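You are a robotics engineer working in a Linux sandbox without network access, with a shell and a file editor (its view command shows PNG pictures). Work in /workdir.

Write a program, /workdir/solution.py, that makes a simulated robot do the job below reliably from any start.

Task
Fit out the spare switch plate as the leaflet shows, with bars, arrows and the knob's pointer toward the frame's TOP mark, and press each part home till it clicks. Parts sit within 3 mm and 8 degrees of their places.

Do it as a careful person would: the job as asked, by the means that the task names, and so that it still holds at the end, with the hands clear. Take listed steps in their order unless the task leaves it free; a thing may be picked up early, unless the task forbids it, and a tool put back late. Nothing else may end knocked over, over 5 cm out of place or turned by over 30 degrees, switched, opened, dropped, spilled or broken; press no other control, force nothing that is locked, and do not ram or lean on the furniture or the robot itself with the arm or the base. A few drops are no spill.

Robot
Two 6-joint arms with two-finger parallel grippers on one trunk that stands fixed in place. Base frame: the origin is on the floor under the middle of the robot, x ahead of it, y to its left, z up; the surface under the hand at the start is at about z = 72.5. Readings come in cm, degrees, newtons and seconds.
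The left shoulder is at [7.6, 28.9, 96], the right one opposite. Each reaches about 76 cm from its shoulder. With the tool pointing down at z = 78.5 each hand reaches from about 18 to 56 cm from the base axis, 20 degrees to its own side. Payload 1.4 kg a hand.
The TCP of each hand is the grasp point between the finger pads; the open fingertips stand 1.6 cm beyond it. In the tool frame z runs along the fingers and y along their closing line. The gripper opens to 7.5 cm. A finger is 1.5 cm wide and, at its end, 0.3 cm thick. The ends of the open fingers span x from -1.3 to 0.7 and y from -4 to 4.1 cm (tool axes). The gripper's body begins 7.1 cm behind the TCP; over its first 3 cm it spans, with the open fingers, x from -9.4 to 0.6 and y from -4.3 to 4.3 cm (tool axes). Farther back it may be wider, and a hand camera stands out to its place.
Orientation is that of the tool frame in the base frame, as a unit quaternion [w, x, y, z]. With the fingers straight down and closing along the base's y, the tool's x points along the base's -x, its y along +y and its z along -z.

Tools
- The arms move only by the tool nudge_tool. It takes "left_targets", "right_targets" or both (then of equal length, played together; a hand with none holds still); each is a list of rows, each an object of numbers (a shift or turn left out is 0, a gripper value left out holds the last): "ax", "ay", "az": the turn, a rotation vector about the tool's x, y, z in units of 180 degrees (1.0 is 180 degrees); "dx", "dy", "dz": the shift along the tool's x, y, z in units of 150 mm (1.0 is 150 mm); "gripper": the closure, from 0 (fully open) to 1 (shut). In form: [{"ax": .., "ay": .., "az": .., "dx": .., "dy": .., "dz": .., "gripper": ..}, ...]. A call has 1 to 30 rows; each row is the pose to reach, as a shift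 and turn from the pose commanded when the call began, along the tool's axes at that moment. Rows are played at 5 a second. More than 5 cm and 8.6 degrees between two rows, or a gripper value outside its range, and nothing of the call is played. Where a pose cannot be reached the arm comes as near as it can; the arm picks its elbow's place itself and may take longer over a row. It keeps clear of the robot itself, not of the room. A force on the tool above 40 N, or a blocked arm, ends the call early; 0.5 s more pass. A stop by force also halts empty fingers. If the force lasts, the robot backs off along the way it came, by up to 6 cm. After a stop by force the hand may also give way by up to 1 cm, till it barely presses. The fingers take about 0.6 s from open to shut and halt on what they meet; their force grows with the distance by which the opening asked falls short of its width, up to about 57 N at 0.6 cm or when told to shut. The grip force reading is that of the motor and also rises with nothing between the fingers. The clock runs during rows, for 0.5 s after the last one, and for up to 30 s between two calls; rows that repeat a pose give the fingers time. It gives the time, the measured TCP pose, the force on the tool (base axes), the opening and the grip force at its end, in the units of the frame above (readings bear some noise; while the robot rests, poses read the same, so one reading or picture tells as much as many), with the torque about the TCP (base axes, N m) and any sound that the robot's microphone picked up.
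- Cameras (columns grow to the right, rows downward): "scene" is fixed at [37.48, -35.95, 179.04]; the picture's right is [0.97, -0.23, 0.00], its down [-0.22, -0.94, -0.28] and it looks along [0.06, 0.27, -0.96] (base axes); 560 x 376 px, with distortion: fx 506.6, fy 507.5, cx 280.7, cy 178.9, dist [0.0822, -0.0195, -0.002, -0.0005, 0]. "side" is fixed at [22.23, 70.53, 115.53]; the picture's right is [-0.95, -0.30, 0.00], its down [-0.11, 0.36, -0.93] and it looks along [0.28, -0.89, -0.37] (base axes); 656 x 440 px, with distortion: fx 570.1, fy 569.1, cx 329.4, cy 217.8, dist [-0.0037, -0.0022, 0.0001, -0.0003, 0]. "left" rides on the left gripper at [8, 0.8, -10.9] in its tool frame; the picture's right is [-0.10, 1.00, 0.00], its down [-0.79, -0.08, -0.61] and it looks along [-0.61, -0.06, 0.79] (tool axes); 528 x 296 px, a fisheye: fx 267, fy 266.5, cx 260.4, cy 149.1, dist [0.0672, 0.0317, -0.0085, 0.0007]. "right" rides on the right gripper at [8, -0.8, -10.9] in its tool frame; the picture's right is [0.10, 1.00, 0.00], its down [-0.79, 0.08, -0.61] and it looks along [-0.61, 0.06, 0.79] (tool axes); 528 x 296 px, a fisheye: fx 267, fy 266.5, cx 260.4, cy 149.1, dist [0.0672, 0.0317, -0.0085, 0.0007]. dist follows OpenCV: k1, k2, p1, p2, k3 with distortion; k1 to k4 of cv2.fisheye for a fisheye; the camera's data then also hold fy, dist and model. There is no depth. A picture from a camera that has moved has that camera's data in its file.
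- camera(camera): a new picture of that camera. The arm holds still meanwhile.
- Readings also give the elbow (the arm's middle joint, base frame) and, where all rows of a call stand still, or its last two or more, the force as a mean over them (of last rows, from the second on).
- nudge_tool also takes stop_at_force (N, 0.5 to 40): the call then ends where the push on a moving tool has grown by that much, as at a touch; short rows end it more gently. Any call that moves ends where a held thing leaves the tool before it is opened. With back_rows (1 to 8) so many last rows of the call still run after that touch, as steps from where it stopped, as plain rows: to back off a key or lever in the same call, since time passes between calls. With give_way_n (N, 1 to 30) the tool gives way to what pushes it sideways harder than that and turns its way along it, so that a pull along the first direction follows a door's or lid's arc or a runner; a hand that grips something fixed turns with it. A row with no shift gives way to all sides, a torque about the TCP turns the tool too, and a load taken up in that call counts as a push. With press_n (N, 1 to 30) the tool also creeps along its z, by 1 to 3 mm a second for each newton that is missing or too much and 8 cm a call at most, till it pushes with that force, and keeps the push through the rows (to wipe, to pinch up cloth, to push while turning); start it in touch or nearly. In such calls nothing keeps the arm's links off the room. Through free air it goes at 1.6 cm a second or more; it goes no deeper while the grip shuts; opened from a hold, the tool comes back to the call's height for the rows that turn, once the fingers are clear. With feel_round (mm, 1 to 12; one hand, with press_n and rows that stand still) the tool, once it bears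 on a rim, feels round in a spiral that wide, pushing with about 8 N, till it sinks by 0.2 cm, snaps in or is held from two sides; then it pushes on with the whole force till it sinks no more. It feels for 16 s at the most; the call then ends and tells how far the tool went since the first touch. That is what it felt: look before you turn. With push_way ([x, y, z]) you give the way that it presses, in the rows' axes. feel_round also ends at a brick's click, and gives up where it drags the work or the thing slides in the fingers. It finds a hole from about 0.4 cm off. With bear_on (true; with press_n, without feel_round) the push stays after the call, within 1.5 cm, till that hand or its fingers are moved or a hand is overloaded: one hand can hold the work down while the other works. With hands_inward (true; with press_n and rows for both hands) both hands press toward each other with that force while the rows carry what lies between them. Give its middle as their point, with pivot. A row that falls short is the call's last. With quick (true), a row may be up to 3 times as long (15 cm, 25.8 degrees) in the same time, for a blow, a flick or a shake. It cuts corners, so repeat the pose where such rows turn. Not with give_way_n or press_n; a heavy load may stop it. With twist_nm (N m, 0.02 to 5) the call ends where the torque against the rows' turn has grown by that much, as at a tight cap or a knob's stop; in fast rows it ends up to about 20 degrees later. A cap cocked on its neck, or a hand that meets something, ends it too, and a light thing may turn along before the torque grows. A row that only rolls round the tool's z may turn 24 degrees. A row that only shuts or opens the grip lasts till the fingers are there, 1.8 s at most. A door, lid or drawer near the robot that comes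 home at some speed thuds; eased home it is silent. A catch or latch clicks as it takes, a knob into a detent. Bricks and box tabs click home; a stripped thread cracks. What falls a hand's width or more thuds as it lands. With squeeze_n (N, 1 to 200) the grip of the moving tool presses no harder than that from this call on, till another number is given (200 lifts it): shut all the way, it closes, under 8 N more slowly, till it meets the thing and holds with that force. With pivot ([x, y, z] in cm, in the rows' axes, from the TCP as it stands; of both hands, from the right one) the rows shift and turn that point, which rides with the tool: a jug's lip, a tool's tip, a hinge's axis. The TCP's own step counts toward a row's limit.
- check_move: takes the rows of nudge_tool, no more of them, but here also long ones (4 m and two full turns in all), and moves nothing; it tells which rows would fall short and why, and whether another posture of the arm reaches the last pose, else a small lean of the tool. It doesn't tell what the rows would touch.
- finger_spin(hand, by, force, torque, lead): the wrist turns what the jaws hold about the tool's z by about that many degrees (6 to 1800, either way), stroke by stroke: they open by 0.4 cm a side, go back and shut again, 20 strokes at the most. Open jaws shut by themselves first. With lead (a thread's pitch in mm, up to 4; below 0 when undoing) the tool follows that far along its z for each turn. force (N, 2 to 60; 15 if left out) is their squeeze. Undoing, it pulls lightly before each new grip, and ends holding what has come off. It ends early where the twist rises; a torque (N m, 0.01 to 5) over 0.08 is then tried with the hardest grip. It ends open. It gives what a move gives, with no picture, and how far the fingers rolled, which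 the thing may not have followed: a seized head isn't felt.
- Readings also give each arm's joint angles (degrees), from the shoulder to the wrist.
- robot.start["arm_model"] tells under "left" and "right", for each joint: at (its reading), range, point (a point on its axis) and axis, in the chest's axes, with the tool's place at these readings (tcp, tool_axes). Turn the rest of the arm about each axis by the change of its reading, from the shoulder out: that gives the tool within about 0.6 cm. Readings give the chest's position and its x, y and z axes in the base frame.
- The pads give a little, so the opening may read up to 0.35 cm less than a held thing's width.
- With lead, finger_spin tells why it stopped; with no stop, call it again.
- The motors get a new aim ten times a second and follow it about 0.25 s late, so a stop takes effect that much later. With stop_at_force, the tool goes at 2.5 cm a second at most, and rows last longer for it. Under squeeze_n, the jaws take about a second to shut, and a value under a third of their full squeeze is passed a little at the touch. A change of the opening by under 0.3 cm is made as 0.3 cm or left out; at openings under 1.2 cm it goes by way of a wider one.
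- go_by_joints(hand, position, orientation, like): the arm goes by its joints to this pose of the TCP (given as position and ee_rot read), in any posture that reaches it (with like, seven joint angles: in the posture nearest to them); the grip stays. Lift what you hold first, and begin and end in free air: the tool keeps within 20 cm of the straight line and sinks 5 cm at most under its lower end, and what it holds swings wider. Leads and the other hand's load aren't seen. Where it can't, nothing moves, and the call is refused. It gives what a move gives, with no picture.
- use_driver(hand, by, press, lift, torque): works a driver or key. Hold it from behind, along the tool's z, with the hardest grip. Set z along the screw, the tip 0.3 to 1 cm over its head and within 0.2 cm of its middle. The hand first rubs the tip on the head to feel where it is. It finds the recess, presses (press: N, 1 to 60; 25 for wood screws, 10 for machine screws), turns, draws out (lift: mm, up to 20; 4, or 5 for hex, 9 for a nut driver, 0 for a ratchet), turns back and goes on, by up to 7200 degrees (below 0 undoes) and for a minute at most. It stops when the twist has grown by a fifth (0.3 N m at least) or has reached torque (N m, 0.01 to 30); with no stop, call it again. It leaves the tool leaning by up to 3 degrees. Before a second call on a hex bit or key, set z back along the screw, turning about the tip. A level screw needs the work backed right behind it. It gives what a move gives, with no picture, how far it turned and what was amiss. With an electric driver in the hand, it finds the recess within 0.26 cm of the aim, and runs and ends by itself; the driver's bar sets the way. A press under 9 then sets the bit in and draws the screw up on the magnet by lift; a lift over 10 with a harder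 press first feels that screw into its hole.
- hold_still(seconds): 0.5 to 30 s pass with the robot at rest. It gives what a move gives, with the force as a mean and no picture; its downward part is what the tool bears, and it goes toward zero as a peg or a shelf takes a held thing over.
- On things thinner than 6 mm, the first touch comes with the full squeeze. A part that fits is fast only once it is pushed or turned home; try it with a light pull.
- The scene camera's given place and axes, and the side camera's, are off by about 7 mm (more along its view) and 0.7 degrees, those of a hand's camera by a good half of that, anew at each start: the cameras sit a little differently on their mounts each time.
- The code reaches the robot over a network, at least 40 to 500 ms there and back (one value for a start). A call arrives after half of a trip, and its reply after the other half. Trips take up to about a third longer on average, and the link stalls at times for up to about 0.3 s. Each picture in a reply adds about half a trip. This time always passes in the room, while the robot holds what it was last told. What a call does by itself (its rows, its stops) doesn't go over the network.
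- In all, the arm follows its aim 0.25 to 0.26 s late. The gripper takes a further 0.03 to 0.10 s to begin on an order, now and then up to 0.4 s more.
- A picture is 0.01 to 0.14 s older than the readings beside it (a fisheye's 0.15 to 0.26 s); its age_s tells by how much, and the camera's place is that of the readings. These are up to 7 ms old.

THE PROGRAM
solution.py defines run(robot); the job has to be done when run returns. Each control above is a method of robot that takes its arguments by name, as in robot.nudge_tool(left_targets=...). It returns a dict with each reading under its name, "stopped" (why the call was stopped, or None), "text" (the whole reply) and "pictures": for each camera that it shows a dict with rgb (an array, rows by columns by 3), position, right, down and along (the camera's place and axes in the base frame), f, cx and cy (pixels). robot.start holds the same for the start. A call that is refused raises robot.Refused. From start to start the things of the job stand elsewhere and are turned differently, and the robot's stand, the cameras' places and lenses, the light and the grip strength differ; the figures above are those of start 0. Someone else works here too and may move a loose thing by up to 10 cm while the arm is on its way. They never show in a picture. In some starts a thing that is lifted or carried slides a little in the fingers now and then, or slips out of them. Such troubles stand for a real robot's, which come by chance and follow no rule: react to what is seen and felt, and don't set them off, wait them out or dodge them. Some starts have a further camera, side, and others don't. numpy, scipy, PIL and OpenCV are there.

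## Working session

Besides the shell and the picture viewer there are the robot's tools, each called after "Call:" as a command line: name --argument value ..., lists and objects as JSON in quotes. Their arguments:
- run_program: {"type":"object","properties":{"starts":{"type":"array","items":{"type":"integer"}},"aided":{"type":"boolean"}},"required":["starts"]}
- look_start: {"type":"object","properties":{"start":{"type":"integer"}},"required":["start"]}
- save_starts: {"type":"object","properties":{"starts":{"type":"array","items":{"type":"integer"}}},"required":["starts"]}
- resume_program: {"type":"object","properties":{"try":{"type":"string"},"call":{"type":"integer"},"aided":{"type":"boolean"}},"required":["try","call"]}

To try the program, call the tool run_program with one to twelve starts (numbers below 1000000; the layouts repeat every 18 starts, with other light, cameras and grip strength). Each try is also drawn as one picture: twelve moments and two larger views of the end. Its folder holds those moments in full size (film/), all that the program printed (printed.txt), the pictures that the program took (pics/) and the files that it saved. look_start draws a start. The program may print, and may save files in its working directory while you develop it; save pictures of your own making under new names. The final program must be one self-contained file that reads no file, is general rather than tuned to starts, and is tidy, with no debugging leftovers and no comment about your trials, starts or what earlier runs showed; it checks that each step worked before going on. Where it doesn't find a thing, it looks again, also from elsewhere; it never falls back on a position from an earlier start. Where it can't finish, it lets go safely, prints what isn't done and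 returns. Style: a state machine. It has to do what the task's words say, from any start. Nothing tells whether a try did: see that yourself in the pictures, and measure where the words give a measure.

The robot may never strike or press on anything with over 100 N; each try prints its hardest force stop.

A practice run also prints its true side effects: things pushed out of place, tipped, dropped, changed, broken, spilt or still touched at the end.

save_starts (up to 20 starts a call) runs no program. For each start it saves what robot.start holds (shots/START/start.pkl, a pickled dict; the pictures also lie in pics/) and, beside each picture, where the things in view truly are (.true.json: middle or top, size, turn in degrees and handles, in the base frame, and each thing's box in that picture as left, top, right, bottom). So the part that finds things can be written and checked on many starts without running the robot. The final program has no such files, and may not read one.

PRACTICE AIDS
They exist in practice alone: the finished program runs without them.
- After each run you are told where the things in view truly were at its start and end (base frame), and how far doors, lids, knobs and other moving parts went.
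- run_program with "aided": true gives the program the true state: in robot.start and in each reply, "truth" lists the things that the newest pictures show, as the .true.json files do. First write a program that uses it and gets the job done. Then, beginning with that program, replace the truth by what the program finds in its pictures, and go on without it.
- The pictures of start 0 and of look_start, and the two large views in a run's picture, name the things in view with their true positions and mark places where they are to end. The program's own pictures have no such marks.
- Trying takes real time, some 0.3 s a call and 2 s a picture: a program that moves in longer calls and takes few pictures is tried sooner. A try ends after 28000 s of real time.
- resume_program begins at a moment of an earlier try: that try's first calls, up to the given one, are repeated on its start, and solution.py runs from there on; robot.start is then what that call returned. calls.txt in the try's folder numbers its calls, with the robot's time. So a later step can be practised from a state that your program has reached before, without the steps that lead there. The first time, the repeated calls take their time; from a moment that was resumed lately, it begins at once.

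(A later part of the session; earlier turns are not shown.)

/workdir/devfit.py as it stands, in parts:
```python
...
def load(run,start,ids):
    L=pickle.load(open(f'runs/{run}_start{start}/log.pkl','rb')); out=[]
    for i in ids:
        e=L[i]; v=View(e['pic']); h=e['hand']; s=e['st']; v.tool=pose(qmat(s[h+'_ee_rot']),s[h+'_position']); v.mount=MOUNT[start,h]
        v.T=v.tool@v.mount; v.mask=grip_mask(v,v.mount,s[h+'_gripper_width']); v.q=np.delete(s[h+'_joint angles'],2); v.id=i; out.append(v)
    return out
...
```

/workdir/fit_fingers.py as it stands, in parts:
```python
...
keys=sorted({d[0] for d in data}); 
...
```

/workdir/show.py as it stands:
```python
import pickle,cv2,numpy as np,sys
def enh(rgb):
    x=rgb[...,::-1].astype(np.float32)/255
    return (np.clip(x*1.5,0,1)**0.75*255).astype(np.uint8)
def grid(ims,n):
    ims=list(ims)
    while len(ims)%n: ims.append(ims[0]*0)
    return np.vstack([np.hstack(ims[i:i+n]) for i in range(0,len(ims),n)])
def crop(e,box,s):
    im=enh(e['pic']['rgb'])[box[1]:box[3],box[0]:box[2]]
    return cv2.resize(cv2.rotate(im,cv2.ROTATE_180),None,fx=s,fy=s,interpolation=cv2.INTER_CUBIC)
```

```bash
cd /workdir; cat src/p1.py src/p1b.py
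```

```text
"""Fits out the spare switch plate, part by part, in the order of the leaflet.

Every part is a known solid. The scene camera finds it, a hand camera measures it by its edges,
a planner chooses the grips (with set-downs where it has to be stood up, turned or handed over),
and it is steered into its place by sight and pressed till it clicks.
Lengths are in cm, poses are 4 x 4 matrices. A part's own y points to TOP and its z out of its face.
"""
import itertools

import cv2
import numpy as np
from scipy.spatial import ConvexHull
from scipy.spatial.transform import Rotation

TABLE = 72.5
UP = np.array([0.0, 0.0, 1.0])


# ---------------------------------------------------------------- poses

def pose(R=None, p=(0, 0, 0)):
    T = np.eye(4)
    if R is not None:
        T[:3, :3] = R
    T[:3, 3] = p
    return T


def shift(x=0.0, y=0.0, z=0.0):
    return pose(p=(x, y, z))


def inv(T):
    out = np.zeros_like(T)
    out[..., :3, :3] = np.swapaxes(T[..., :3, :3], -1, -2)
    out[..., :3, 3:] = -out[..., :3, :3] @ T[..., :3, 3:]
    out[..., 3, 3] = 1
    return out


def xf(T, points):
    return np.asarray(points) @ T[:3, :3].T + T[:3, 3]


def unit(v):
    return v / np.maximum(np.linalg.norm(v, axis=-1, keepdims=True), 1e-12)


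def rot(vector):
    return cv2.Rodrigues(np.asarray(vector, float))[0]


def rotvec(R):
    return Rotation.from_matrix(R).as_rotvec()


def turn(axis, degrees):
    """Pose that turns about x, y or z; an array of angles gives an array of poses."""
    a = np.radians(degrees)
    i, j = {'x': (1, 2), 'y': (2, 0), 'z': (0, 1)}[axis]
    T = np.tile(np.eye(4), np.shape(a) + (1, 1))
    T[..., i, i] = T[..., j, j] = np.cos(a)
    T[..., j, i] = np.sin(a)
    T[..., i, j] = -np.sin(a)
    return T


def twist(x):
    """Pose of a shift and a rotation vector."""
    return pose(rot(x[3:]), x[:3])


def between(A, B):
    """Shift and rotation vector that lead from A to B, in A's axes."""
    D = inv(A) @ B
    return np.r_[D[:3, 3], rotvec(D[:3, :3])]


def apart(A, B):
    """Distance and angle (degrees) between two poses."""
    d = between(A, B)
    return np.linalg.norm(d[:3]), np.degrees(np.linalg.norm(d[3:]))


def align(a, b):
    """Smallest rotation that takes the direction a to b."""
    axis = np.cross(a, b)
    if np.linalg.norm(axis) < 1e-9:
        return np.eye(3) if np.dot(a, b) > 0 else rot(np.pi * unit(np.cross(a, [1, 0.01, 0])))
    return rot(unit(axis) * np.arctan2(np.linalg.norm(axis), np.dot(a, b)))


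def about(point, R):
    """Pose that turns by R about a point."""
    return pose(R, point - R @ point)


def sigmas(*values):
    """Information matrix of three lengths and three angles (degrees)."""
    return np.diag(np.r_[values[:3], np.radians(values[3:])] ** -2.0)


# ---------------------------------------------------------------- shapes

def prism(outline, z0, z1):
    return np.array([[x, y, z] for x, y in outline for z in (z0, z1)], float)


def box(width, length, z0, z1, x=0.0, y=0.0):
    return prism([(x + a * width / 2, y + b * length / 2) for a in (-1, 1) for b in (-1, 1)], z0, z1)


def disc(radius, z0, z1, x=0.0, y=0.0, sides=16):
    a = np.arange(sides) * 2 * np.pi / sides
    radius *= 2 / (1 + np.cos(np.pi / sides))
    return prism(np.c_[x + radius * np.cos(a), y + radius * np.sin(a)], z0, z1)


def arrow(width, y0, y1, z, x=0.0):
    return prism([(x - width / 2, y0), (x + width / 2, y0), (x, y1)], z, z + 0.003)


def ring(outer, inner, z0, z1):
    (L, W), (l, w) = outer, inner
    return ([box(L, (W - w) / 2, z0, z1, y=s * (W + w) / 4) for s in (1, -1)]
            + [box((L - l) / 2, w, z0, z1, x=s * (L + l) / 4) for s in (1, -1)])


class Shape:
    """Convex solids, each with its material, and points along their edges."""

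    def __init__(self, solids, spacing=0.15):
        self.solids = solids
        self.materials = np.array([material for _, material in solids])
        self.corners = np.vstack([corners for corners, _ in solids])
        self.low, self.high = self.corners.min(0), self.corners.max(0)
        self.centre = (self.low + self.high) / 2
        self.radius = np.linalg.norm(self.corners - self.centre, axis=1).max()
        planes, first, edges, self.boxes = [], [], [], []
        for k, (corners, _) in enumerate(solids):
            hull = ConvexHull(corners)
            normals = hull.equations[:, :3]
            first.append(len(planes))
            planes += list(hull.equations[np.unique(hull.equations.round(4) + 0.0, axis=0, return_index=True)[1]])
            if np.ptp(corners, axis=0).min() > 0.1:
                self.boxes.append((corners.min(0), corners.max(0)))
            for i, c in itertools.product(range(len(normals)), range(3)):
                j = hull.neighbors[i, c]
                a, b = corners[np.delete(hull.simplices[i], c)]
                length = np.linalg.norm(b - a)
                if j > i and normals[i] @ normals[j] < 0.9999 and length > 0.06:
                    n = max(1, round(length / spacing))
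                    edges += [np.r_[a + (b - a) * (t + 0.5) / n, (b - a) / length, normals[i], normals[j], k]
                              for t in range(n)]
        self.planes, self.first, edges = np.array(planes), np.array(first), np.array(edges)
        self.edge, self.along, self.normals = edges[:, :3], edges[:, 3:6], edges[:, 6:12].reshape(-1, 2, 3)
        self.owner = edges[:, 12].astype(int)

    def cast(self, origin, rays):
        """Distance, solid and face normal that each ray meets first."""
        slope = rays @ self.planes[:, :3].T
        t = -(self.planes[:, :3] @ origin + self.planes[:, 3]) / np.where(np.abs(slope) < 1e-9, 1e-9, slope)
        entries = np.where(slope <= -1e-9, t, -1e9)
        enter = np.maximum.reduceat(entries, self.first, axis=1)
        leave = np.minimum.reduceat(np.where(slope > -1e-9, t, 1e9), self.first, axis=1)
        enter = np.where((enter < leave) & (enter > 0), enter, 1e9)
        depth = enter.min(1)
        return depth, enter.argmin(1), self.planes[np.abs(entries - depth[:, None]).argmin(1), :3]

    def resting(self, down):
        """Pose in which the shape lies on the plane z = 0, on the face of its hull that looks most toward down."""
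        hull = ConvexHull(self.corners)
        face = hull.equations[(hull.equations[:, :3] @ np.array(down, float)).argmax()]
        R = align(face[:3], -UP)
        middle = R @ self.centre
        return pose(R, (-middle[0], -middle[1], -face[3]))


# ---------------------------------------------------------------- the things of the job

BAY = 2.25
FRAME_TOP = 3.55
BODY = 2.4
FACE = 3.2
BOSS = 3.6
SEAT = FRAME_TOP - BODY
HOLES = [(0.0, 1.16, 0.34), (-0.94, -1.0, 0.265), (0.94, -1.0, 0.265)]
DIAL = [(0.0, 1.85, 0.2), (1.72, 0.55, 0.2), (1.06, -1.46, 0.2), (-1.06, -1.46, 0.2), (-1.72, 0.55, 0.2)]


def module(bays, body, face):
    return [(box(bays * BAY - 0.45, 3.8, 0, BODY), body), (box(bays * BAY - 0.06, 4.5, BODY, FACE), face)]


def switch(colour):
    return Shape(module(1, 'grey', colour) + [(box(1.3, 3.55, FACE, BOSS), colour)])


def rocker(colour):
    return Shape([(box(2.14, 4.4, 0, 0.8), 'black'), (box(1.8, 1.08, 0.8, 0.803, y=1.41), colour)])


SHAPES = {
    'frame': Shape([(wall, 'frame') for wall in ring((20.4, 7.95), (17.7, 3.92), 0, FRAME_TOP)]
                   + [(box(0.3, 3.92, 0, FRAME_TOP, x=k * BAY), 'frame') for k in (-2, -1, 1, 2, 3)]
                   + [(box(17.7, 3.92, 0, 0.1), 'frame'), (arrow(1.37, 2.7, 3.66, FRAME_TOP, x=-1.49), 'red')], 0.25),
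    'leaflet': Shape([(xf(turn('x', 59), box(42, 30.5, 0, 0.2, y=15.25)), 'paper')], 1.5),
    'rest': Shape([(box(13.2, 9.2, 0, 0.4), 'wood')] + [(box(1.2, 9.2, 0.4, 2.8, x=x), 'wood') for x in (-6, 6)], 0.3),
    'board': Shape([(box(15, 6.4, 0, 0.9), 'wood')] + [(box(1.05, 3.3, 0.9, 2.1, x=x), 'wood') for x in (-5.2, 0, 5.2)],
                   0.3),
    'cover': Shape([(rail, 'black') for rail in ring((24.5, 8.9), (18.25, 4.65), 0, 0.6)], 0.25),
    'socket': Shape(module(2, 'grey', 'black') + [(disc(r, FACE, FACE + 0.003, x, y, 12), 'hole') for x, y, r in HOLES]),
    'regulator': Shape(module(2, 'grey', 'black') + [(disc(0.3, FACE, 4.05, sides=12), 'grey'),
                                                     (arrow(0.68, 2.08, 1.42, FACE), 'white')]),
    'blank': Shape(module(1, 'black', 'black')),
    'knob': Shape([(disc(1.2, 0, 1.5, sides=32), 'black'), (box(0.35, 1.1, 1.5, 1.53, y=0.6), 'white')]),
    'guard': Shape([(disc(2.0, 0.7, 1.0, sides=40), 'white'), (box(2.1, 0.55, 1.0, 2.1), 'white'),
                    (arrow(0.75, 0.85, 1.7, 1.0), 'red')]
                   + [(disc(r - 0.06, 0, 0.7, x, y, 8), 'white') for x, y, r in HOLES]),
    **{colour + ' switch': switch(colour) for colour in ('blue', 'yellow', 'red')},
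    **{colour + ' rocker': rocker(colour) for colour in ('blue', 'yellow', 'red')},
}
```

```bash
cd /workdir; cat src/p2.py dev.py colstat.py
```

```text
# ---------------------------------------------------------------- pictures and edges

class View:
    """A picture with its lens. T is the camera's pose; hidden marks the pixels that the robot covers."""

    def __init__(self, picture):
        self.image = np.asarray(picture['rgb'], np.float32)
        self.size = np.array(self.image.shape[1::-1])
        self.focal = np.array([picture['f'], picture.get('fy', picture['f'])])
        self.middle = np.array([picture['cx'], picture['cy']])
        self.dist = np.array(picture.get('dist', np.zeros(5)), float)
        self.fisheye = picture.get('model') == 'fisheye'
        axes = np.array([picture['right'], picture['down'], picture['along']], float).T
        self.T = pose(Rotation.from_matrix(axes).as_matrix(), picture['position'])
        self.hidden = np.zeros(self.image.shape[:2], np.uint8)
        self.odds = None

    def project(self, X):
        """Pixels of points given in the camera's axes."""
        k = self.dist
        if self.fisheye:
            r = np.hypot(X[..., 0], X[..., 1]) + 1e-9
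            a = np.minimum(np.arctan2(r, X[..., 2]), 1.5)
            b = a * a
            scale = a * (1 + b * (k[0] + b * (k[1] + b * (k[2] + b * k[3])))) / r
            return X[..., :2] * scale[..., None] * self.focal + self.middle
        x, y = np.moveaxis(np.clip(X[..., :2] / np.maximum(X[..., 2:], 1e-3), -1.3, 1.3), -1, 0)
        b = x * x + y * y
        gain = 1 + b * (k[0] + b * (k[1] + b * k[4]))
        bent = [x * gain + 2 * k[2] * x * y + k[3] * (b + 2 * x * x), y * gain + k[2] * (b + 2 * y * y) + 2 * k[3] * x * y]
        return np.stack(bent, -1) * self.focal + self.middle

    def pixels(self, points):
        return self.project(xf(inv(self.T), points))

    def rays(self, pixels):
        K = np.array([[self.focal[0], 0, self.middle[0]], [0, self.focal[1], self.middle[1]], [0, 0, 1]])
        undistort = cv2.fisheye.undistortPoints if self.fisheye else cv2.undistortPoints
        flat = undistort(np.asarray(pixels, float).reshape(-1, 1, 2), K, self.dist)[:, 0]
        return unit(np.c_[flat, np.ones(len(flat))])

    def on_plane(self, pixels, z):
        rays = self.rays(pixels) @ self.T[:3, :3].T
        return self.T[:3, 3] + rays * ((z - self.T[2, 3]) / np.minimum(rays[:, 2], -0.02))[:, None]

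    def shows(self, pixels, border=4):
        inside = ((pixels > border) & (pixels < self.size - 1 - border)).all(-1)
        u, v = np.moveaxis(np.clip(pixels, 0, self.size - 1).round().astype(int), -1, 0)
        return inside & (self.hidden[v, u] == 0)

    def colours(self, pixels):
        grid = np.atleast_3d(pixels).reshape(len(pixels), -1, 2).astype(np.float32)
        return cv2.remap(self.image, grid[..., 0], grid[..., 1], cv2.INTER_CUBIC, borderMode=cv2.BORDER_REPLICATE)

    def slopes(self, pixels, normals, reach):
        """Offsets along the normals, and how steeply the colour changes there."""
        offsets = np.arange(-reach - 2.5, reach + 2.51, 0.5)
        across = normals[:, ::-1] * [1, -1]
        profile = np.mean([self.colours((pixels + t * across)[:, None] + offsets[:, None] * normals[:, None])
                           for t in (-1.5, -0.5, 0.5, 1.5)], axis=0)
        x = np.arange(-4, 5) * 0.5
        kernel = x * np.exp(-x * x / 1.28)
        slope = cv2.filter2D(profile, -1, (kernel / (kernel @ x))[None].astype(np.float32))
        return offsets[4:-4], np.linalg.norm(slope[:, 4:-4], axis=2)

    def edges(self, pixels, normals, reach):
        """Offset and strength of the likeliest edge along each normal."""
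        offsets, steep = self.slopes(pixels, normals, reach)
        peak = (steep[:, 1:-1] >= steep[:, :-2]) & (steep[:, 1:-1] > steep[:, 2:])
        j = (peak * np.sqrt(steep[:, 1:-1]) * np.exp(-0.75 * (offsets[1:-1] / reach) ** 2)).argmax(1) + 1
        rows = np.arange(len(pixels))
        a, b, c = steep[rows, j - 1], steep[rows, j], steep[rows, j + 1]
        found = peak[rows, j - 1]
        return offsets[j] + found * 0.25 * (a - c) / np.minimum(a - 2 * b + c, -1e-6), found * b


class Body:
    """A shape at a pose T. With a prior (information on a twist in the given axes) a fit may move it."""

    def __init__(self, shape, T, prior=None, axes=np.eye(3), held=False, measured=True):
        self.shape, self.T, self.prior, self.held, self.measured = shape, T, prior, held, measured
        self.start, self.pivot = T, pose(axes, xf(T, shape.centre))
        self.match, self.points, self.information = 0.0, 0, np.zeros((6, 6))


def first_hits(scene, rays):
    """Distance, body, material and face normal that each ray meets in a list of (shape, pose in the camera)."""
    depth, body, solid = np.full(len(rays), 1e9), np.full(len(rays), -1), np.zeros(len(rays), int)
    material, normal = np.full(len(rays), 'table', 'U8'), np.zeros((len(rays), 3))
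    for i, (shape, T) in enumerate(scene):
        centre = xf(T, shape.centre)
        near = np.flatnonzero(centre @ centre - np.maximum(rays @ centre, 0) ** 2 < shape.radius ** 2)
        if len(near):
            t, k, n = shape.cast(inv(T)[:3, 3], rays[near] @ T[:3, :3])
            first = t < depth[near] - 1e-4
            near, k = near[first], k[first]
            depth[near], body[near], solid[near] = t[first], i, k
            material[near], normal[near] = shape.materials[k], n[first] @ T[:3, :3].T
    return depth, body, solid, material, normal


def visible_edges(view, scene, i, room=2.0):
    """Edge points of scene[i] that the picture shows clear of other edges, and the normals there."""
    shape, T = scene[i]
    facing = ((inv(T)[:3, 3] - shape.edge)[:, None] * shape.normals).sum(2) > 0
    index = np.flatnonzero(facing.any(1))
    X = xf(T, shape.edge[index])
    distance = np.linalg.norm(X, axis=1)
    pixels = view.project(X)
    along = view.project(X + 0.01 * shape.along[index] @ T[:3, :3].T) - pixels
    keep = view.shows(pixels) & (X[:, 2] > 1) & (np.linalg.norm(along, axis=1) > 0.002 * view.focal[0] / distance)
    index, distance, pixels, normals = index[keep], distance[keep], pixels[keep], unit(along[keep])[:, ::-1] * [-1, 1]
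    if not len(index):
        return index, normals
    offsets = np.array([-room, -0.15, 0.15, room])
    hits = first_hits(scene, view.rays((pixels + offsets[:, None, None] * normals).reshape(-1, 2)))
    depth, body, solid, material, normal = [hit.reshape((4, len(index)) + hit.shape[1:]) for hit in hits]
    pixel = distance / view.focal[0]

    def differ(a, b, parallel):
        step = np.abs(depth[a] - depth[b]) > 0.3 + 5 * pixel * abs(offsets[a] - offsets[b])
        bent = (normal[a] * normal[b]).sum(1) < parallel
        return (material[a] != material[b]) | (body[a] != body[b]) | ((body[a] >= 0) & (bent | step))

    own = (body == i) & (solid == shape.owner[index]) & (np.abs(depth - distance) < 0.1 + pixel)
    keep = (own[1] | own[2]) & differ(1, 2, 0.85) & (depth[1:3].min(0) > distance - 0.25 - pixel)
    keep &= ~differ(0, 1, 0.5) & ~differ(2, 3, 0.5)
    return index[keep], normals[keep]


def edge_rows(view, X, normals):
    """How far the edges at the points X (camera axes) move along their normals with a twist of these points."""
    here = view.project(X)
    g = np.stack([((view.project(X + 0.001 * e) - here) * normals).sum(1) for e in np.eye(3)], 1) / 0.001
    return np.c_[g, np.cross(X, g)]


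def adjoint(T):
    """Takes a twist about T's origin, in T's axes, to the axes in which T is given."""
    R, p = T[:3, :3], T[:3, 3]
    return np.block([[R, np.cross(p, R.T).T], [np.zeros((3, 3)), R]])


def fit(view, bodies, camera_prior=None, reaches=(5, 3, 2, 1.5)):
    """Moves the camera and the free bodies till their edges lie on the picture's. Held bodies ride with the camera.

    Each body is left with the share of its edges that were found. Returns what the picture tells of the camera's pose.
    """
    free = [body for body in bodies if body.prior is not None]
    start = view.T
    prior = np.zeros((6 + 6 * len(free),) * 2)
    for k, information in enumerate([1e10 * np.eye(6) if camera_prior is None else camera_prior] + [b.prior for b in free]):
        prior[6 * k:6 * k + 6, 6 * k:6 * k + 6] = information
    x = np.zeros(len(prior))
    for k, body in enumerate(free, 1):
        x[6 * k:6 * k + 6] = between(body.pivot, body.T @ inv(body.start) @ body.pivot)

    def to_camera(body):
        return inv(start if body.held else view.T)

    for reach in reaches:
        scene = [(body.shape, to_camera(body) @ body.T) for body in bodies]
        found = []
        for i, body in enumerate(bodies):
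            body.match, body.points = 0.0, 0
            index, normals = visible_edges(view, scene, i) if body.measured else ([], [])
            if len(index) > 3:
                pixels = view.project(xf(scene[i][1], body.shape.edge[index]))
                offset, strength = view.edges(pixels, normals, reach)
                weight = np.clip((strength - 2.5) / 10, 0, 1) ** 2
                found.append((body, body.shape.edge[index], pixels + offset[:, None] * normals, normals, weight))
        for scale in (0.7 * reach, 0.4 * reach, 0.3 * reach):
            H, b = np.zeros_like(prior), np.zeros(len(x))
            for body, points, targets, normals, weight in found:
                X = xf(to_camera(body) @ body.T, points)
                error = ((targets - view.project(X)) * normals).sum(1)
                rows, J = edge_rows(view, X, normals), np.zeros((len(X), len(x)))
                if not body.held:
                    J[:, :6] = -rows
                w = weight / (1 + (error / scale) ** 2) ** 2 / 0.6 ** 2
                if body.prior is not None:
                    k = 6 + 6 * free.index(body)
                    J[:, k:k + 6] = rows @ adjoint(to_camera(body) @ body.pivot @ pose(p=x[k:k + 3]))
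                    body.information = J[:, k:k + 6].T @ (w[:, None] * J[:, k:k + 6])
                H, b = H + J.T @ (w[:, None] * J), b + J.T @ (w * error)
                body.match, body.points = np.mean((np.abs(error) < 0.8) & (weight > 0.01)), len(X)
            x += np.linalg.solve(H + prior, b - prior @ x)
            view.T = start @ twist(x[:6])
            for k, body in enumerate(free, 1):
                body.T = body.pivot @ twist(x[6 * k:6 * k + 6]) @ inv(body.pivot) @ body.start
    for body in bodies:
        if body.held:
            body.T = view.T @ inv(start) @ body.T
    return H[:6, :6] - H[:6, 6:] @ np.linalg.solve((H + prior)[6:, 6:], H[6:, :6])
import pickle,json,glob,sys,time
for f in sorted(glob.glob('/workdir/src/p*.py')): exec(compile(open(f).read(),f,'exec'))
np.set_printoptions(precision=3,suppress=True,linewidth=180)
from show import grid
NAMES={'socket module':'socket','fan regulator':'regulator','blank module':'blank','regulator knob':'knob','socket guard':'guard','plate cover':'cover','cover rest':'rest','rocker board':'board'}
for c in('red','yellow','blue'): NAMES[c+' switch module']=c+' switch'; NAMES[c+' barred rocker']=c+' rocker'
def true_poses(things):
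    out={}
    for t in things:
        n=NAMES.get(t['name'])
        if n is None: continue
        T=turn('z',t['yaw'])@turn('y',-t['tilt']); T[:3,3]=np.array(t['centre'])-T[:3,:3]@SHAPES[n].centre+[0,0,-.08 if n=='cover' else 0]; out[n]=T
    if 'board' not in out and 'red rocker' in out: out['board']=out['red rocker']@shift(z=-1.68)
    return out
def truth(start):
    return true_poses([t for f in glob.glob(f'/workdir/shots/{start}/pics/*.true.json') for t in json.load(open(f))['things']])
def shot(i): return pickle.load(open(f'/workdir/shots/{i}/start.pkl','rb'))
def bright(img): return (np.clip(img[...,::-1]/255*1.4,0,1)**.75*255).astype(np.uint8)
def overlay(view,items,scale=2):
    im=cv2.resize(bright(view.image),None,fx=scale,fy=scale,interpolation=cv2.INTER_CUBIC); scene=[(s,inv(view.T)@T) for s,T in items]
    for i,(sh,T) in enumerate(scene):
        idx,n=visible_edges(view,scene,i,.3)
        for u in view.project(xf(T,sh.edge[idx])): cv2.circle(im,tuple(np.round(((u+.5)*scale-.5)*8).astype(int)),6,[(0,0,255),(0,255,0),(255,0,255),(0,255,255)][i%4],-1,cv2.LINE_AA,3)
    return im
exec(open('dev.py').read())
import devfit
def label(v,bodies):
    uv=np.stack(np.meshgrid(np.arange(v.size[0]),np.arange(v.size[1])),-1).reshape(-1,2)
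    hits=first_hits([(b.shape,inv(v.T)@b.T) for b in bodies],v.rays(uv)); mat=hits[3].copy(); P=v.on_plane(uv,TABLE)
    mat[(mat=='table')&~((P[:,0]>26)&(P[:,0]<70)&(P[:,1]<25)&(P[:,1]>-30))]='other'
    return mat.reshape(v.image.shape[:2]),P.reshape(*v.image.shape[:2],3)
def shiftfit(v,bodies,rng):
    g=cv2.GaussianBlur(v.image,(0,0),1.2); gx=cv2.Sobel(g,-1,1,0)/8; gy=cv2.Sobel(g,-1,0,1)/8; scene=[(b.shape,inv(v.T)@b.T) for b in bodies]; U=[];N=[]
    for i,(s,T) in enumerate(scene):
        idx,n=visible_edges(v,scene,i,.5); U.append(v.project(xf(T,s.edge[idx]))); N.append(n)
    U=np.vstack(U);N=np.vstack(N); c=U.mean(0); best=(-1,)
    for dx in range(-rng,rng+1):
        for dy in range(-rng,rng+1):
            p=np.clip(np.round(U+[dx,dy]).astype(int),0,v.size-1); m=np.linalg.norm(gx[p[:,1],p[:,0]]*N[:,:1]+gy[p[:,1],p[:,0]]*N[:,1:],axis=1)
            best=max(best,(np.minimum(m,10).sum(),dx,dy))
    a,b=v.rays([c,c+best[1:]]); v.T=v.T@pose(align(b,a))
out=[]
for i in range(18):
    s=shot(i); T=truth(i)
    for c in('scene','left','right'):
        v=View(s['pictures'][c])
        if c!='scene': v.w,v.h=v.size; v.hidden=devfit.grip_mask(v,devfit.MOUNT[i,c],7.49,4)
        T0=v.T; B=[Body(SHAPES[n],t) for n,t in T.items()]
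        try: shiftfit(v,B,14 if c=='scene' else 24)
        except Exception as e: continue
        fit(v,B,sigmas(1,1,1,2,2,2),(4,3,2,1.5))
        good=[b.match>.6 and b.points>15 for b in B]
        print(i,c,sum(good),len(B),np.round(apart(T0,v.T),1),end=' | ')
        if sum(good)<3: continue
        lab,P=label(v,B); bad,_=label(v,[b for b,g in zip(B,good) if not g]); lab[(bad!='table')&(bad!='other')]='other'; lab[v.hidden>0]='other'
        out.append((i,c,s['pictures'][c],v.T,v.hidden,lab,P.astype(np.float32)))
pickle.dump(out,open('labels.pkl','wb'))
```

```bash
cd /workdir; cat base0.py solution.py show.py
```

```text
import numpy as np, cv2, pickle, time
from scipy.spatial.transform import Rotation as Rot, Slerp
def qmat(q): return Rot.from_quat([q[1],q[2],q[3],q[0]]).as_matrix()
def matq(R):
    q=Rot.from_matrix(R).as_quat(); return [float(q[3]),float(q[0]),float(q[1]),float(q[2])]
def rz(d): return Rot.from_euler('z',d,degrees=True).as_matrix()
def ry(d): return Rot.from_euler('y',d,degrees=True).as_matrix()
def rx(d): return Rot.from_euler('x',d,degrees=True).as_matrix()
DOWN=np.diag([-1.,1,-1])
def down(yaw=0,pitch=0): return rz(yaw)@ry(-pitch)@DOWN
class Arm:
    def __init__(s,robot,name):
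        s.r=robot; s.n=name; s.last=robot.start
        s.p=np.array(robot.start[name+'_position']); s.R=qmat(robot.start[name+'_ee_rot'])
    def rows(s,poses,grip=None):
        out=[]
        for p,R in poses:
            d=s.R.T@(p-s.p)/15; a=Rot.from_matrix(s.R.T@R).as_rotvec()/np.pi
            row=dict(dx=d[0],dy=d[1],dz=d[2],ax=a[0],ay=a[1],az=a[2]); row={k:float(v) for k,v in row.items()}
            if grip is not None: row['gripper']=grip
            out.append(row)
        return out
    def go(s,p,R=None,grip=None,step=3.,astep=7.,hold=1,**kw):
        p=np.array(p,float); R=s.R if R is None else R
        ang=np.degrees(Rot.from_matrix(s.R.T@R).magnitude())
        n=max(1,int(np.ceil(max(np.linalg.norm(p-s.p)/step,ang/astep))))
        sl=Slerp([0,1],Rot.from_matrix([s.R,R]))
        poses=[(s.p+(p-s.p)*k/n,sl(k/n).as_matrix()) for k in range(1,n+1)]+[(p,R)]*hold
        while poses:
            part,poses=poses[:30],poses[30:]
            s.last=s.r.nudge_tool(**{s.n+'_targets':s.rows(part,grip)},**kw)
            s.p,s.R=part[-1]
            if s.last['stopped']: print('STOP',s.last['stopped']); break
        return s.last
    def meas(s): return np.array(s.last[s.n+'_position']),qmat(s.last[s.n+'_ee_rot'])
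    def err(s):
        p,R=s.meas(); return np.round(p-s.p,2),np.round(np.degrees(Rot.from_matrix(R@s.R.T).as_rotvec()),1)

SIDE={'left':1,'right':-1}
LIM=np.array([[-148,173],[-88,118],[2,175],[-88,88],[2,178],[-118,118.]])
def fk(hand,q):
    s=SIDE[hand]; q=np.asarray(q,float)
    R=rz(-s*q[0]); p=np.array([6,30.*s,96])+R@[2,0,0]
    R=R@ry(q[1]); p=p+R@[0,0,26.4]
    R=R@ry(q[2]-90); p=p+R@[24.5,0,6]
    R=R@ry(q[3]); p=p+R@[7.4,0,0]
    R=R@rz(s*(q[4]-90))@rx(-s*q[5]); p=p+R@[16.63,0,-4.4]
    return p,R@np.array([[0,0,1.],[0,1,0],[-1,0,0]])
def ik(hand,p,R):
    s=SIDE[hand]
    W=np.asarray(p,float)-R@[4.4,0,16.63]-[6,30*s,96]
    a1=np.degrees(np.arctan2(W[1],W[0])); M=rz(-a1)@R; z=M[:,2]
    pitch=np.degrees(np.arctan2(-z[2],z[0])); a5=np.degrees(np.arcsin(np.clip(z[1],-1,1)))
    N=rz(-a5)@ry(-pitch)@M; a6=np.degrees(np.arctan2(N[2,1],N[1,1]))
    u=np.hypot(W[0],W[1])-2-7.4*np.cos(np.radians(pitch)); v=W[2]+7.4*np.sin(np.radians(pitch))
    d=np.hypot(u,v); l1,l2=26.4,np.hypot(24.5,6)
    if d>l1+l2-1e-6 or d<2: return None
    el=np.degrees(np.arctan2(v,u)); A=np.degrees(np.arccos((l1*l1+d*d-l2*l2)/(2*l1*d))); B=np.degrees(np.arccos((l1*l1+l2*l2-d*d)/(2*l1*l2)))
    a2=90-el-A; a3=180-B+np.degrees(np.arctan2(6,24.5))
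    return np.array([-s*a1,a2,a3,pitch-a2-(a3-90),90+s*a5,-s*a6])
def margin(q):
    return -99 if q is None else min((q-LIM[:,0]).min(),(LIM[:,1]-q).min(),q[2]-14)
def travel(s,p,R,grip=None,hold=1):
    q0=ik(s.n,s.p,s.R); q1=ik(s.n,p,R)
    fine=[fk(s.n,q0+(q1-q0)*t) for t in np.linspace(0,1,200)]
    zmin=min(s.p[2],p[2])
    poses=[]; lp,lR=s.p,s.R
    for a,B in fine:
        a[2]=max(a[2],zmin)
        if np.linalg.norm(a-lp)>3.2 or np.degrees(Rot.from_matrix(lR.T@B).magnitude())>6.5: poses.append((a,B)); lp,lR=a,B
    poses+=[(np.array(p,float),R)]*(hold+1)
    while poses:
        part,poses=poses[:30],poses[30:]
        s.last=s.r.nudge_tool(**{s.n+'_targets':s.rows(part,grip)})
        s.p,s.R=part[-1]
        if s.last['stopped']: print('STOP',s.last['stopped']); break
    return s.last
Arm.travel=travel
def resync(s):
    p,R=s.meas()
    if np.linalg.norm(p-s.p)>1.2 or np.degrees(Rot.from_matrix(R.T@s.R).magnitude())>2.5:
        print('RESYNC',s.err(),[l for l in s.last['text'].split('\n') if not l.startswith(('left_','right_','chest','t:'))]); s.p,s.R=p,R
Arm.resync=resync
import numpy as np, cv2, pickle, time
from scipy.spatial.transform import Rotation as Rot, Slerp
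def qmat(q): return Rot.from_quat([q[1],q[2],q[3],q[0]]).as_matrix()
def matq(R):
    q=Rot.from_matrix(R).as_quat(); return [float(q[3]),float(q[0]),float(q[1]),float(q[2])]
def rz(d): return Rot.from_euler('z',d,degrees=True).as_matrix()
def ry(d): return Rot.from_euler('y',d,degrees=True).as_matrix()
def rx(d): return Rot.from_euler('x',d,degrees=True).as_matrix()
DOWN=np.diag([-1.,1,-1])
def down(yaw=0,pitch=0): return rz(yaw)@ry(-pitch)@DOWN
class Arm:
    def __init__(s,robot,name):
        s.r=robot; s.n=name; s.last=robot.start
        s.p=np.array(robot.start[name+'_position']); s.R=qmat(robot.start[name+'_ee_rot'])
    def rows(s,poses,grip=None):
        out=[]
        for p,R in poses:
            d=s.R.T@(p-s.p)/15; a=Rot.from_matrix(s.R.T@R).as_rotvec()/np.pi
            row=dict(dx=d[0],dy=d[1],dz=d[2],ax=a[0],ay=a[1],az=a[2]); row={k:float(v) for k,v in row.items()}
            if grip is not None: row['gripper']=grip
            out.append(row)
        return out
    def go(s,p,R=None,grip=None,step=3.,astep=7.,hold=1,**kw):
        p=np.array(p,float); R=s.R if R is None else R
        ang=np.degrees(Rot.from_matrix(s.R.T@R).magnitude())
        n=max(1,int(np.ceil(max(np.linalg.norm(p-s.p)/step,ang/astep))))
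        sl=Slerp([0,1],Rot.from_matrix([s.R,R]))
        poses=[(s.p+(p-s.p)*k/n,sl(k/n).as_matrix()) for k in range(1,n+1)]+[(p,R)]*hold
        while poses:
            part,poses=poses[:30],poses[30:]
            s.last=s.r.nudge_tool(**{s.n+'_targets':s.rows(part,grip)},**kw)
            s.p,s.R=part[-1]
            if s.last['stopped']: print('STOP',s.last['stopped']); break
        return s.last
    def meas(s): return np.array(s.last[s.n+'_position']),qmat(s.last[s.n+'_ee_rot'])
    def err(s):
        p,R=s.meas(); return np.round(p-s.p,2),np.round(np.degrees(Rot.from_matrix(R@s.R.T).as_rotvec()),1)

SIDE={'left':1,'right':-1}
LIM=np.array([[-148,173],[-88,118],[2,175],[-88,88],[2,178],[-118,118.]])
def fk(hand,q):
    s=SIDE[hand]; q=np.asarray(q,float)
    R=rz(-s*q[0]); p=np.array([6,30.*s,96])+R@[2,0,0]
    R=R@ry(q[1]); p=p+R@[0,0,26.4]
    R=R@ry(q[2]-90); p=p+R@[24.5,0,6]
    R=R@ry(q[3]); p=p+R@[7.4,0,0]
    R=R@rz(s*(q[4]-90))@rx(-s*q[5]); p=p+R@[16.63,0,-4.4]
    return p,R@np.array([[0,0,1.],[0,1,0],[-1,0,0]])
def ik(hand,p,R):
    s=SIDE[hand]
    W=np.asarray(p,float)-R@[4.4,0,16.63]-[6,30*s,96]
    a1=np.degrees(np.arctan2(W[1],W[0])); M=rz(-a1)@R; z=M[:,2]
    pitch=np.degrees(np.arctan2(-z[2],z[0])); a5=np.degrees(np.arcsin(np.clip(z[1],-1,1)))
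    N=rz(-a5)@ry(-pitch)@M; a6=np.degrees(np.arctan2(N[2,1],N[1,1]))
    u=np.hypot(W[0],W[1])-2-7.4*np.cos(np.radians(pitch)); v=W[2]+7.4*np.sin(np.radians(pitch))
    d=np.hypot(u,v); l1,l2=26.4,np.hypot(24.5,6)
    if d>l1+l2-1e-6 or d<2: return None
    el=np.degrees(np.arctan2(v,u)); A=np.degrees(np.arccos((l1*l1+d*d-l2*l2)/(2*l1*d))); B=np.degrees(np.arccos((l1*l1+l2*l2-d*d)/(2*l1*l2)))
    a2=90-el-A; a3=180-B+np.degrees(np.arctan2(6,24.5))
    return np.array([-s*a1,a2,a3,pitch-a2-(a3-90),90+s*a5,-s*a6])
def margin(q):
    return -99 if q is None else min((q-LIM[:,0]).min(),(LIM[:,1]-q).min(),q[2]-14)
def travel(s,p,R,grip=None,hold=1):
    q0=ik(s.n,s.p,s.R); q1=ik(s.n,p,R)
    fine=[fk(s.n,q0+(q1-q0)*t) for t in np.linspace(0,1,200)]
    zmin=min(s.p[2],p[2])
    poses=[]; lp,lR=s.p,s.R
    for a,B in fine:
        a[2]=max(a[2],zmin)
        if np.linalg.norm(a-lp)>3.2 or np.degrees(Rot.from_matrix(lR.T@B).magnitude())>6.5: poses.append((a,B)); lp,lR=a,B
    poses+=[(np.array(p,float),R)]*(hold+1)
    while poses:
        part,poses=poses[:30],poses[30:]
        s.last=s.r.nudge_tool(**{s.n+'_targets':s.rows(part,grip)})
        s.p,s.R=part[-1]
        if s.last['stopped']: print('STOP',s.last['stopped']); break
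    return s.last
Arm.travel=travel
def resync(s):
    p,R=s.meas()
    if np.linalg.norm(p-s.p)>1.2 or np.degrees(Rot.from_matrix(R.T@s.R).magnitude())>2.5:
        print('RESYNC',s.err(),[l for l in s.last['text'].split('\n') if not l.startswith(('left_','right_','chest','t:'))]); s.p,s.R=p,R
Arm.resync=resync
def run(robot):
    A={h:Arm(robot,h) for h in SIDE}; log=[]
    T={t['name']:t for t in robot.start['truth']}
    def snap(a,tag):
        st=robot.hold_still(seconds=0.5)
        r=robot.camera(camera=a.n); log.append(dict(tag=tag,hand=a.n,pic=r['pictures'][a.n],st={k:v for k,v in st.items() if k not in('text','pictures')},cmd=(a.p,a.R)))
    def view(h,tag,c,yaw,pitch,dist=4,grip=None):
        a=A[h]; R=down(yaw,pitch)
        look=R@np.array([-.61,0,.79])
        p=np.array(c,float)-look*dist
        if margin(ik(h,p,R))<3 or margin(ik(h,[p[0],p[1],max(82,p[2])],R))<1: return
        a.go(a.p+[0,0,max(0,82-a.p[2])],hold=0); a.resync(); a.travel([p[0],p[1],max(82,p[2])],R,hold=0); a.resync(); a.go(p,R,grip=grip); a.resync(); snap(a,tag)
    A['left'].travel([30,40,95],down(0))
    R=A['right']
    R.travel([30,-9,84],down(0,40)); r=robot.check_move(right_targets=R.rows([(np.array([29,-9.7,75.1]),down(0,40))])); print(r)
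    for n in ['blue switch module','red switch module','blank module','socket guard','socket module','red barred rocker']:
        c=np.array(T[n]['centre']); c[2]=T[n]['foot_top_z'][1]-.3
        for yaw,pitch in [(-60,-25),(-60,35),(0,-20),(0,10),(0,40),(30,38),(60,20),(110,35),(110,-20)]:
            view('right',n,c,yaw,pitch,3.)
    R.go(R.p+[0,0,8])
    pickle.dump(log,open('log.pkl','wb'))
import pickle,cv2,numpy as np,sys
def enh(rgb):
    x=rgb[...,::-1].astype(np.float32)/255
    return (np.clip(x*1.5,0,1)**0.75*255).astype(np.uint8)
def grid(ims,n):
    ims=list(ims)
    while len(ims)%n: ims.append(ims[0]*0)
    return np.vstack([np.hstack(ims[i:i+n]) for i in range(0,len(ims),n)])
def crop(e,box,s):
    im=enh(e['pic']['rgb'])[box[1]:box[3],box[0]:box[2]]
    return cv2.resize(cv2.rotate(im,cv2.ROTATE_180),None,fx=s,fy=s,interpolation=cv2.INTER_CUBIC)
```

View /workdir/start0/pics/000_scene.png

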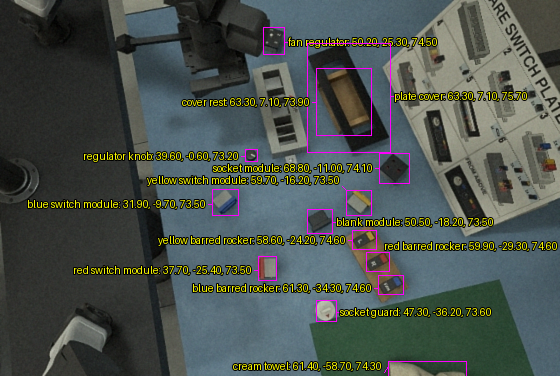

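```bash
cd /workdir; cat devfit.py fit_fingers.py; sed -n 1,124p geo.py | grep -n "def \|FING" ; ls v | head -50; python3 -c "
import pickle
s=pickle.load(open('shots/0/start.pkl','rb'))
print(s.keys()); print({k:v for k,v in s['pictures']['left'].items() if k!='rgb'}); print(s['arm_model']['left'])"
```

```text
from geo import *
from base0 import qmat
import pickle
from scipy.optimize import least_squares
from show import grid
np.set_printoptions(precision=3,suppress=True,linewidth=180)
FV=np.load('finger.npy'); MOUNT=pickle.load(open('mounts.pkl','rb'))
def grip_mask(v,mount,w,grow=2):
    m=np.zeros((v.h,v.w),np.uint8)
    out=np.array([[-7.5,.2,-5.5],FV[0],FV[1],FV[2],FV[3],FV[4],FV[5],FV[6],[.6,2.6,-7.1],[.6,2.6,-10]])
    for s in(1,-1):
        P=(out+[0,w/2,0])*[1,s,1]; P=np.vstack([np.linspace(a,b,5) for a,b in zip(P[:-1],P[1:])])
        cv2.fillPoly(m,[np.round(v.project(xf(inv(mount),P))).astype(np.int32)],1)
    m[238:]=1
    return cv2.dilate(m,np.ones((2*grow+1,2*grow+1),np.uint8))
def load(run,start,ids):
    L=pickle.load(open(f'runs/{run}_start{start}/log.pkl','rb')); out=[]
    for i in ids:
        e=L[i]; v=View(e['pic']); h=e['hand']; s=e['st']; v.tool=pose(qmat(s[h+'_ee_rot']),s[h+'_position']); v.mount=MOUNT[start,h]
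        v.T=v.tool@v.mount; v.mask=grip_mask(v,v.mount,s[h+'_gripper_width']); v.q=np.delete(s[h+'_joint angles'],2); v.id=i; out.append(v)
    return out
def coarse(v,scene,which,rng=30):
    """image shift that best lays the edges on gradients -> camera rotation"""
    g=cv2.GaussianBlur(v.img,(0,0),1.5); gx=cv2.Sobel(g,-1,1,0)/8; gy=cv2.Sobel(g,-1,0,1)/8
    U=[];N=[]
    for i in which:
        idx,n=visible_edges(v,scene,i,.5); U.append(v.project(xf(scene[i][1],scene[i][0].P[idx]))); N.append(n)
    U=np.vstack(U);N=np.vstack(N); c=U.mean(0)
    best=(-1,)
    for dx in range(-rng,rng+1,2):
        for dy in range(-rng,rng+1,2):
            p=np.round(U+[dx,dy]).astype(int); p[:,0]=p[:,0].clip(0,v.w-1); p[:,1]=p[:,1].clip(0,v.h-1)
            m=np.linalg.norm(gx[p[:,1],p[:,0]]*N[:,:1]+gy[p[:,1],p[:,0]]*N[:,1:],axis=1)*(1-v.mask[p[:,1],p[:,0]])
            best=max(best,(np.minimum(m,10).sum(),dx,dy))
    a,b=v.rays([c,c+best[1:]]); return pose(rot(np.cross(b,a)))
def bundle(views,make,par,psig,poses,free,reaches=(6,4,3,2,2,1.5),csig=(1,.05),hold=2,do_coarse=True,spacing=.3,verbose=True):
    """make(par)->list of solids lists; poses world; free[i] = sigma 6-vector"""
    names=list(par); p0=np.array([par[k] for k in names]); sig=np.array([psig.get(k,psig['*']) for k in names]); nP=len(p0); nT=len(poses)
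    x=np.r_[p0,np.zeros(6*nT+6*len(views))]
    def unpack(x): return make(dict(zip(names,x[:nP]))),[T@step(x[nP+6*i:][:6]) for i,T in enumerate(poses)],[v.T@step(x[nP+6*nT+6*j:][:6]) for j,v in enumerate(views)]
    S,Ts,Cs=unpack(x)
    if do_coarse:
        sh=[Shape(s,spacing) for s in S]
        for j,v in enumerate(views): x[nP+6*nT+6*j:][:6]=delta(np.eye(4),coarse(v,[(s,inv(v.T)@T) for s,T in zip(sh,Ts)],range(nT)))
    for it,reach in enumerate(reaches):
        S,Ts,Cs=unpack(x); sh=[Shape(s,spacing) for s in S]; obs=[]
        for j,v in enumerate(views):
            scene=[(s,inv(Cs[j])@T) for s,T in zip(sh,Ts)]
            for i in range(nT):
                idx,n=visible_edges(v,scene,i,2.)
                if len(idx)<3: continue
                uv=v.project(xf(scene[i][1],sh[i].P[idx])); ok=v.mask[uv[:,1].astype(int),uv[:,0].astype(int)]==0
                if ok.sum()<3: continue
                idx,n,uv=idx[ok],n[ok],uv[ok]; off,mag=find_edges(v,uv,n,reach); obs.append((j,i,idx,uv+off[:,None]*n,n,np.clip((mag-3)/12,0,1)))
        def res(x):
            S,Ts,Cs=unpack(x); P=[s.points(np.vstack([v for v,m in so])) for s,so in zip(sh,S)]
            r=[((views[j].project(xf(inv(Cs[j])@Ts[i],P[i][idx]))-u)*n).sum(1)*w/(.2+.1*reach*(reach>2)) for j,i,idx,u,n,w in obs]
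            return np.concatenate(r+[(x[:nP]-p0)/(sig*(.01 if it<hold else 1)),x[nP:nP+6*nT]/np.ravel(free),(x[nP+6*nT:].reshape(-1,6)/np.repeat(csig,3)).ravel()])
        def loss(z):
            n=len(x); r=np.array([z,np.ones_like(z),0*z]); y=z[:-n]; r[:,:-n]=[np.log1p(y/4)*4,1/(1+y/4),0*y]; return r
        r=least_squares(res,x,loss=loss,max_nfev=8,x_scale='jac'); x=r.x
    cov=np.linalg.inv(r.jac.T@r.jac); sd=np.sqrt(np.diag(cov))
    w=np.concatenate([o[5] for o in obs])
    if verbose:
        print('median px',np.median(np.abs(r.fun[:-len(x)][w>.8]))*.2,len(w)); print({k:f'{a:.3f}+-{b:.3f}' for k,a,b in zip(names,x,sd)})
    S,Ts,Cs=unpack(x); sh=[Shape(s,spacing) for s in S]
    for v,C in zip(views,Cs): v.C=C; v.scene=[(s,inv(C)@T) for s,T in zip(sh,Ts)]
    return dict(zip(names,x[:nP])),Ts,Cs
def frame_solids(p):
    L,W,H=p['L'],p['W'],p['H']; w=p['w']; u=p['pitch']; d=p['d']; e=4*u-p['e']
    S=[(box(L,(W-w)/2,0,H,y=s*(W+w)/4),'frame') for s in(1,-1)]+[(box(L/2-e,w,0,H,x=s*(L/2+e)/2),'frame') for s in(1,-1)]
    S+=[(box(d,w,0,H-p['dz'],x=k*u),'frame') for k in(-2,-1,1,2,3)]
    S+=[(prism([(p['tx']-p['tw']/2,p['ty0']),(p['tx']+p['tw']/2,p['ty0']),(p['tx'],p['ty1'])],H,H+.003),'red')]
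    return S
def cover_solids(p):
    L,W,l,w,t=p['cL'],p['cW'],p['cl'],p['cw'],p['ct']
    return [(box(L,(W-w)/2,0,t,y=s*(W+w)/4),'black') for s in(1,-1)]+[(box((L-l)/2,w,0,t,x=s*(L+l)/4),'black') for s in(1,-1)]
from geo import *
from base0 import qmat
import pickle
from scipy.optimize import least_squares
np.set_printoptions(precision=3,suppress=True,linewidth=160)
data=[]
def add(key,pic,st,h):
    v=View(pic); Tt=pose(qmat(st[h+'_ee_rot']),st[h+'_position']); data.append((key,v,inv(Tt)@v.T,st[h+'_gripper_width']))
for i in range(18):
    s=pickle.load(open(f'shots/{i}/start.pkl','rb'))
    for h in('left','right'): add((i,h),s['pictures'][h],s,h)
for h in('left','right'):
    M=np.array([d[2] for d in data if d[0][1]==h]); print(h,M.mean(0)[:3],M.std(0).max())
    print(np.array([np.r_[d[1].f,d[1].c,d[1].k] for d in data if d[0][1]==h]).std(0))
NOM={h:np.array([d[2] for d in data if d[0][1]==h]).mean(0) for h in('left','right')}
for run,h in(('003','left'),('004','right')):
    for e in pickle.load(open(f'runs/{run}_start0/log.pkl','rb'))[:5]: add((0,h),e['pic'],e['st'],h)
v=data[36][1]; N=NOM['left']
A=[(346,247),(332,131),(334,115),(338,115),(360,145),(419,192),(431,205),(451,247)]
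B=[(293,248),(280,137),(279,119),(284,119),(299,150),(349,203),(358,218),(370,250)]
V0=[]
for a,b in zip(A,B):
    r=least_squares(lambda X:np.r_[v.project(xf(inv(N),X+[0,3.745,0]))-a,v.project(xf(inv(N),X+[0,.755,0]))-b],[0,0,0.]); V0.append(r.x)
V0=np.array(V0); print(V0)
keys=sorted({d[0] for d in data}); 
seg=[(0,1,np.linspace(.3,.97,16)),(1,2,np.linspace(.15,.85,4)),(2,3,np.array([.5])),(3,4,np.linspace(.1,.9,9)),(4,5,np.linspace(.06,.94,14)),(5,6,np.linspace(.25,.75,3)),(6,7,np.linspace(.1,.6,4))]
a=np.concatenate([[s[0]]*len(s[2]) for s in seg]);b=np.concatenate([[s[1]]*len(s[2]) for s in seg]);t=np.concatenate([s[2] for s in seg])[:,None]
def pts(V,w,dt=0):
    P=V[a]*(1-t-dt)+V[b]*(t+dt)+[0,w/2,0]
    return np.vstack([P,P*[1,-1,1]])
x=np.r_[V0.ravel(),np.zeros(6*len(keys))]
def cam(x,key): return NOM[key[1]]@step(x[24+6*keys.index(key):][:6])
for it,reach in enumerate([14,10,6,4,3,2,2]):
    obs=[]
    for key,v,_,w in data:
        V=x[:24].reshape(8,3); C=inv(cam(x,key)); uv=v.project(xf(C,pts(V,w))); tan=unit(v.project(xf(C,pts(V,w,.01)))-uv); n=np.c_[-tan[:,1],tan[:,0]]
        off,mag=find_edges(v,uv,n,reach); obs.append((uv+off[:,None]*n,n,np.clip(mag/12,0,1)))
    def res(x):
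        V=x[:24].reshape(8,3)
        r=[((v.project(xf(inv(cam(x,key)),pts(V,w)))-o[0])*o[1]).sum(1)*o[2]/.3 for (key,v,_,w),o in zip(data,obs)]
        return np.concatenate(r+[(x[24:].reshape(-1,6)/([.25]*3+[.004]*3)).ravel(),(x[:24]-V0.ravel())/(.02 if it<2 else .6)])
    r=least_squares(res,x,loss='soft_l1',f_scale=2,max_nfev=6,x_scale='jac'); x=r.x; print(reach,np.median(np.abs(r.fun[:-300]))*.3)
print(x[:24].reshape(8,3)); C=x[24:].reshape(-1,6); print(C.mean(0),C.std(0)); print(C[:4])
pickle.dump({k:cam(x,k) for k in keys},open('mounts.pkl','wb')); np.save('finger.npy',x[:24].reshape(8,3))
5:def pose(R=None, p=(0,0,0)):
10:def inv(T): return pose(T[:3,:3].T, -T[:3,:3].T@T[:3,3])
11:def xf(T,P): return np.asarray(P)@T[:3,:3].T+T[:3,3]
12:def rot(v): return cv2.Rodrigues(np.asarray(v,float))[0]
13:def rotvec(R): return Rot.from_matrix(R).as_rotvec()
14:def rx(d): return rot([np.radians(d),0,0])
15:def ry(d): return rot([0,np.radians(d),0])
16:def rz(d): return rot([0,0,np.radians(d)])
17:def step(x): return pose(rot(x[3:]),x[:3])
18:def delta(A,B):
21:def unit(v): return v/np.maximum(np.linalg.norm(v,axis=-1,keepdims=True),1e-12)
23:def box(w,l,z0,z1,x=0,y=0):
25:def prism(xy,z0,z1): return np.array([[x,y,z] for x,y in xy for z in(z0,z1)],float)
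26:def disc(r,z0,z1,x=0,y=0,n=24):
31:    def __init__(s,solids,spacing=0.3):
49:    def points(s,V): return V[s.a]*(1-s.t)+V[s.b]*s.t
50:    def cast(s,o,d):
61:    def __init__(s,pic):
67:    def project(s,X):
74:    def rays(s,uv):
79:def cast(scene,d):
87:def visible_edges(view,scene,i,clear=2.):
100:    def differ(a,b,tol): return (mat[a]!=mat[b])|(who[a]!=who[b])|((who[a]>=0)&(((N[a]*N[b]).sum(1)<tol)|(np.abs(dep[a]-dep[b])>.25*abs(offs[a]-offs[b])+.3)))
104:def find_edges(view,uv,nrm,reach,sigma=.8):
118:def overlay(view,scene,scale=3,which=None,res=None):
a.png
b.png
m0.png
m1.png
m2.png
side.png
dict_keys(['stopped', 'text', 't', 'left_position', 'left_ee_rot', 'left_contact_force', 'left_ft_torque', 'left_gripper_width', 'left_grip_force', 'left_joint angles', 'left_elbow', 'right_position', 'right_ee_rot', 'right_contact_force', 'right_ft_torque', 'right_gripper_width', 'right_grip_force', 'right_joint angles', 'right_elbow', 'chest position', 'chest axes', 'pictures', 'arm_model'])
{'position': array([ 24.27,   9.56, 106.53]), 'right': array([0.1003, 0.995 , 0.0024]), 'down': array([ 0.7834, -0.0804,  0.6163]), 'along': array([ 0.6134, -0.0599, -0.7875]), 'f': 267.0, 'cx': 260.4, 'cy': 149.1, 'fy': 266.5, 'dist': array([ 0.0672,  0.0317, -0.0085,  0.0007]), 'model': 'fisheye', 'age_s': 0.198}
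{'at': [34.74, 22.18, 0.0, 83.49, 74.12, 90.21, 34.64], 'range': [[-148.0, 173.0], [-88.0, 118.0], [0.0, 0.0], [2.0, 175.0], [-88.0, 88.0], [2.0, 178.0], [-118.0, 118.0]], 'point': [[6.0, 30.0, -4.09], [7.64, 28.86, 0.0], [7.64, 28.86, 0.0], [15.83, 23.18, 24.45], [36.55, 8.82, 23.61], [39.82, 6.55, 16.22], [36.59, 8.81, 12.68]], 'axis': [[0.0, 0.0, -1.0], [0.5698, 0.8218, 0.0], [0.0, 0.0, 0.0], [0.5698, 0.8218, 0.0], [0.5698, 0.8218, 0.0], [0.8218, -0.5698, 0.0038], [-0.0052, -0.0009, 1.0]], 'slides': [False, False, False, False, False, False, False], 'tcp': [32.26, 8.82, -0.44], 'tool_axes': [[-1.0, 0.0017, -0.0052], [0.0017, 1.0, 0.0009], [0.0052, 0.0009, -1.0]]}
```

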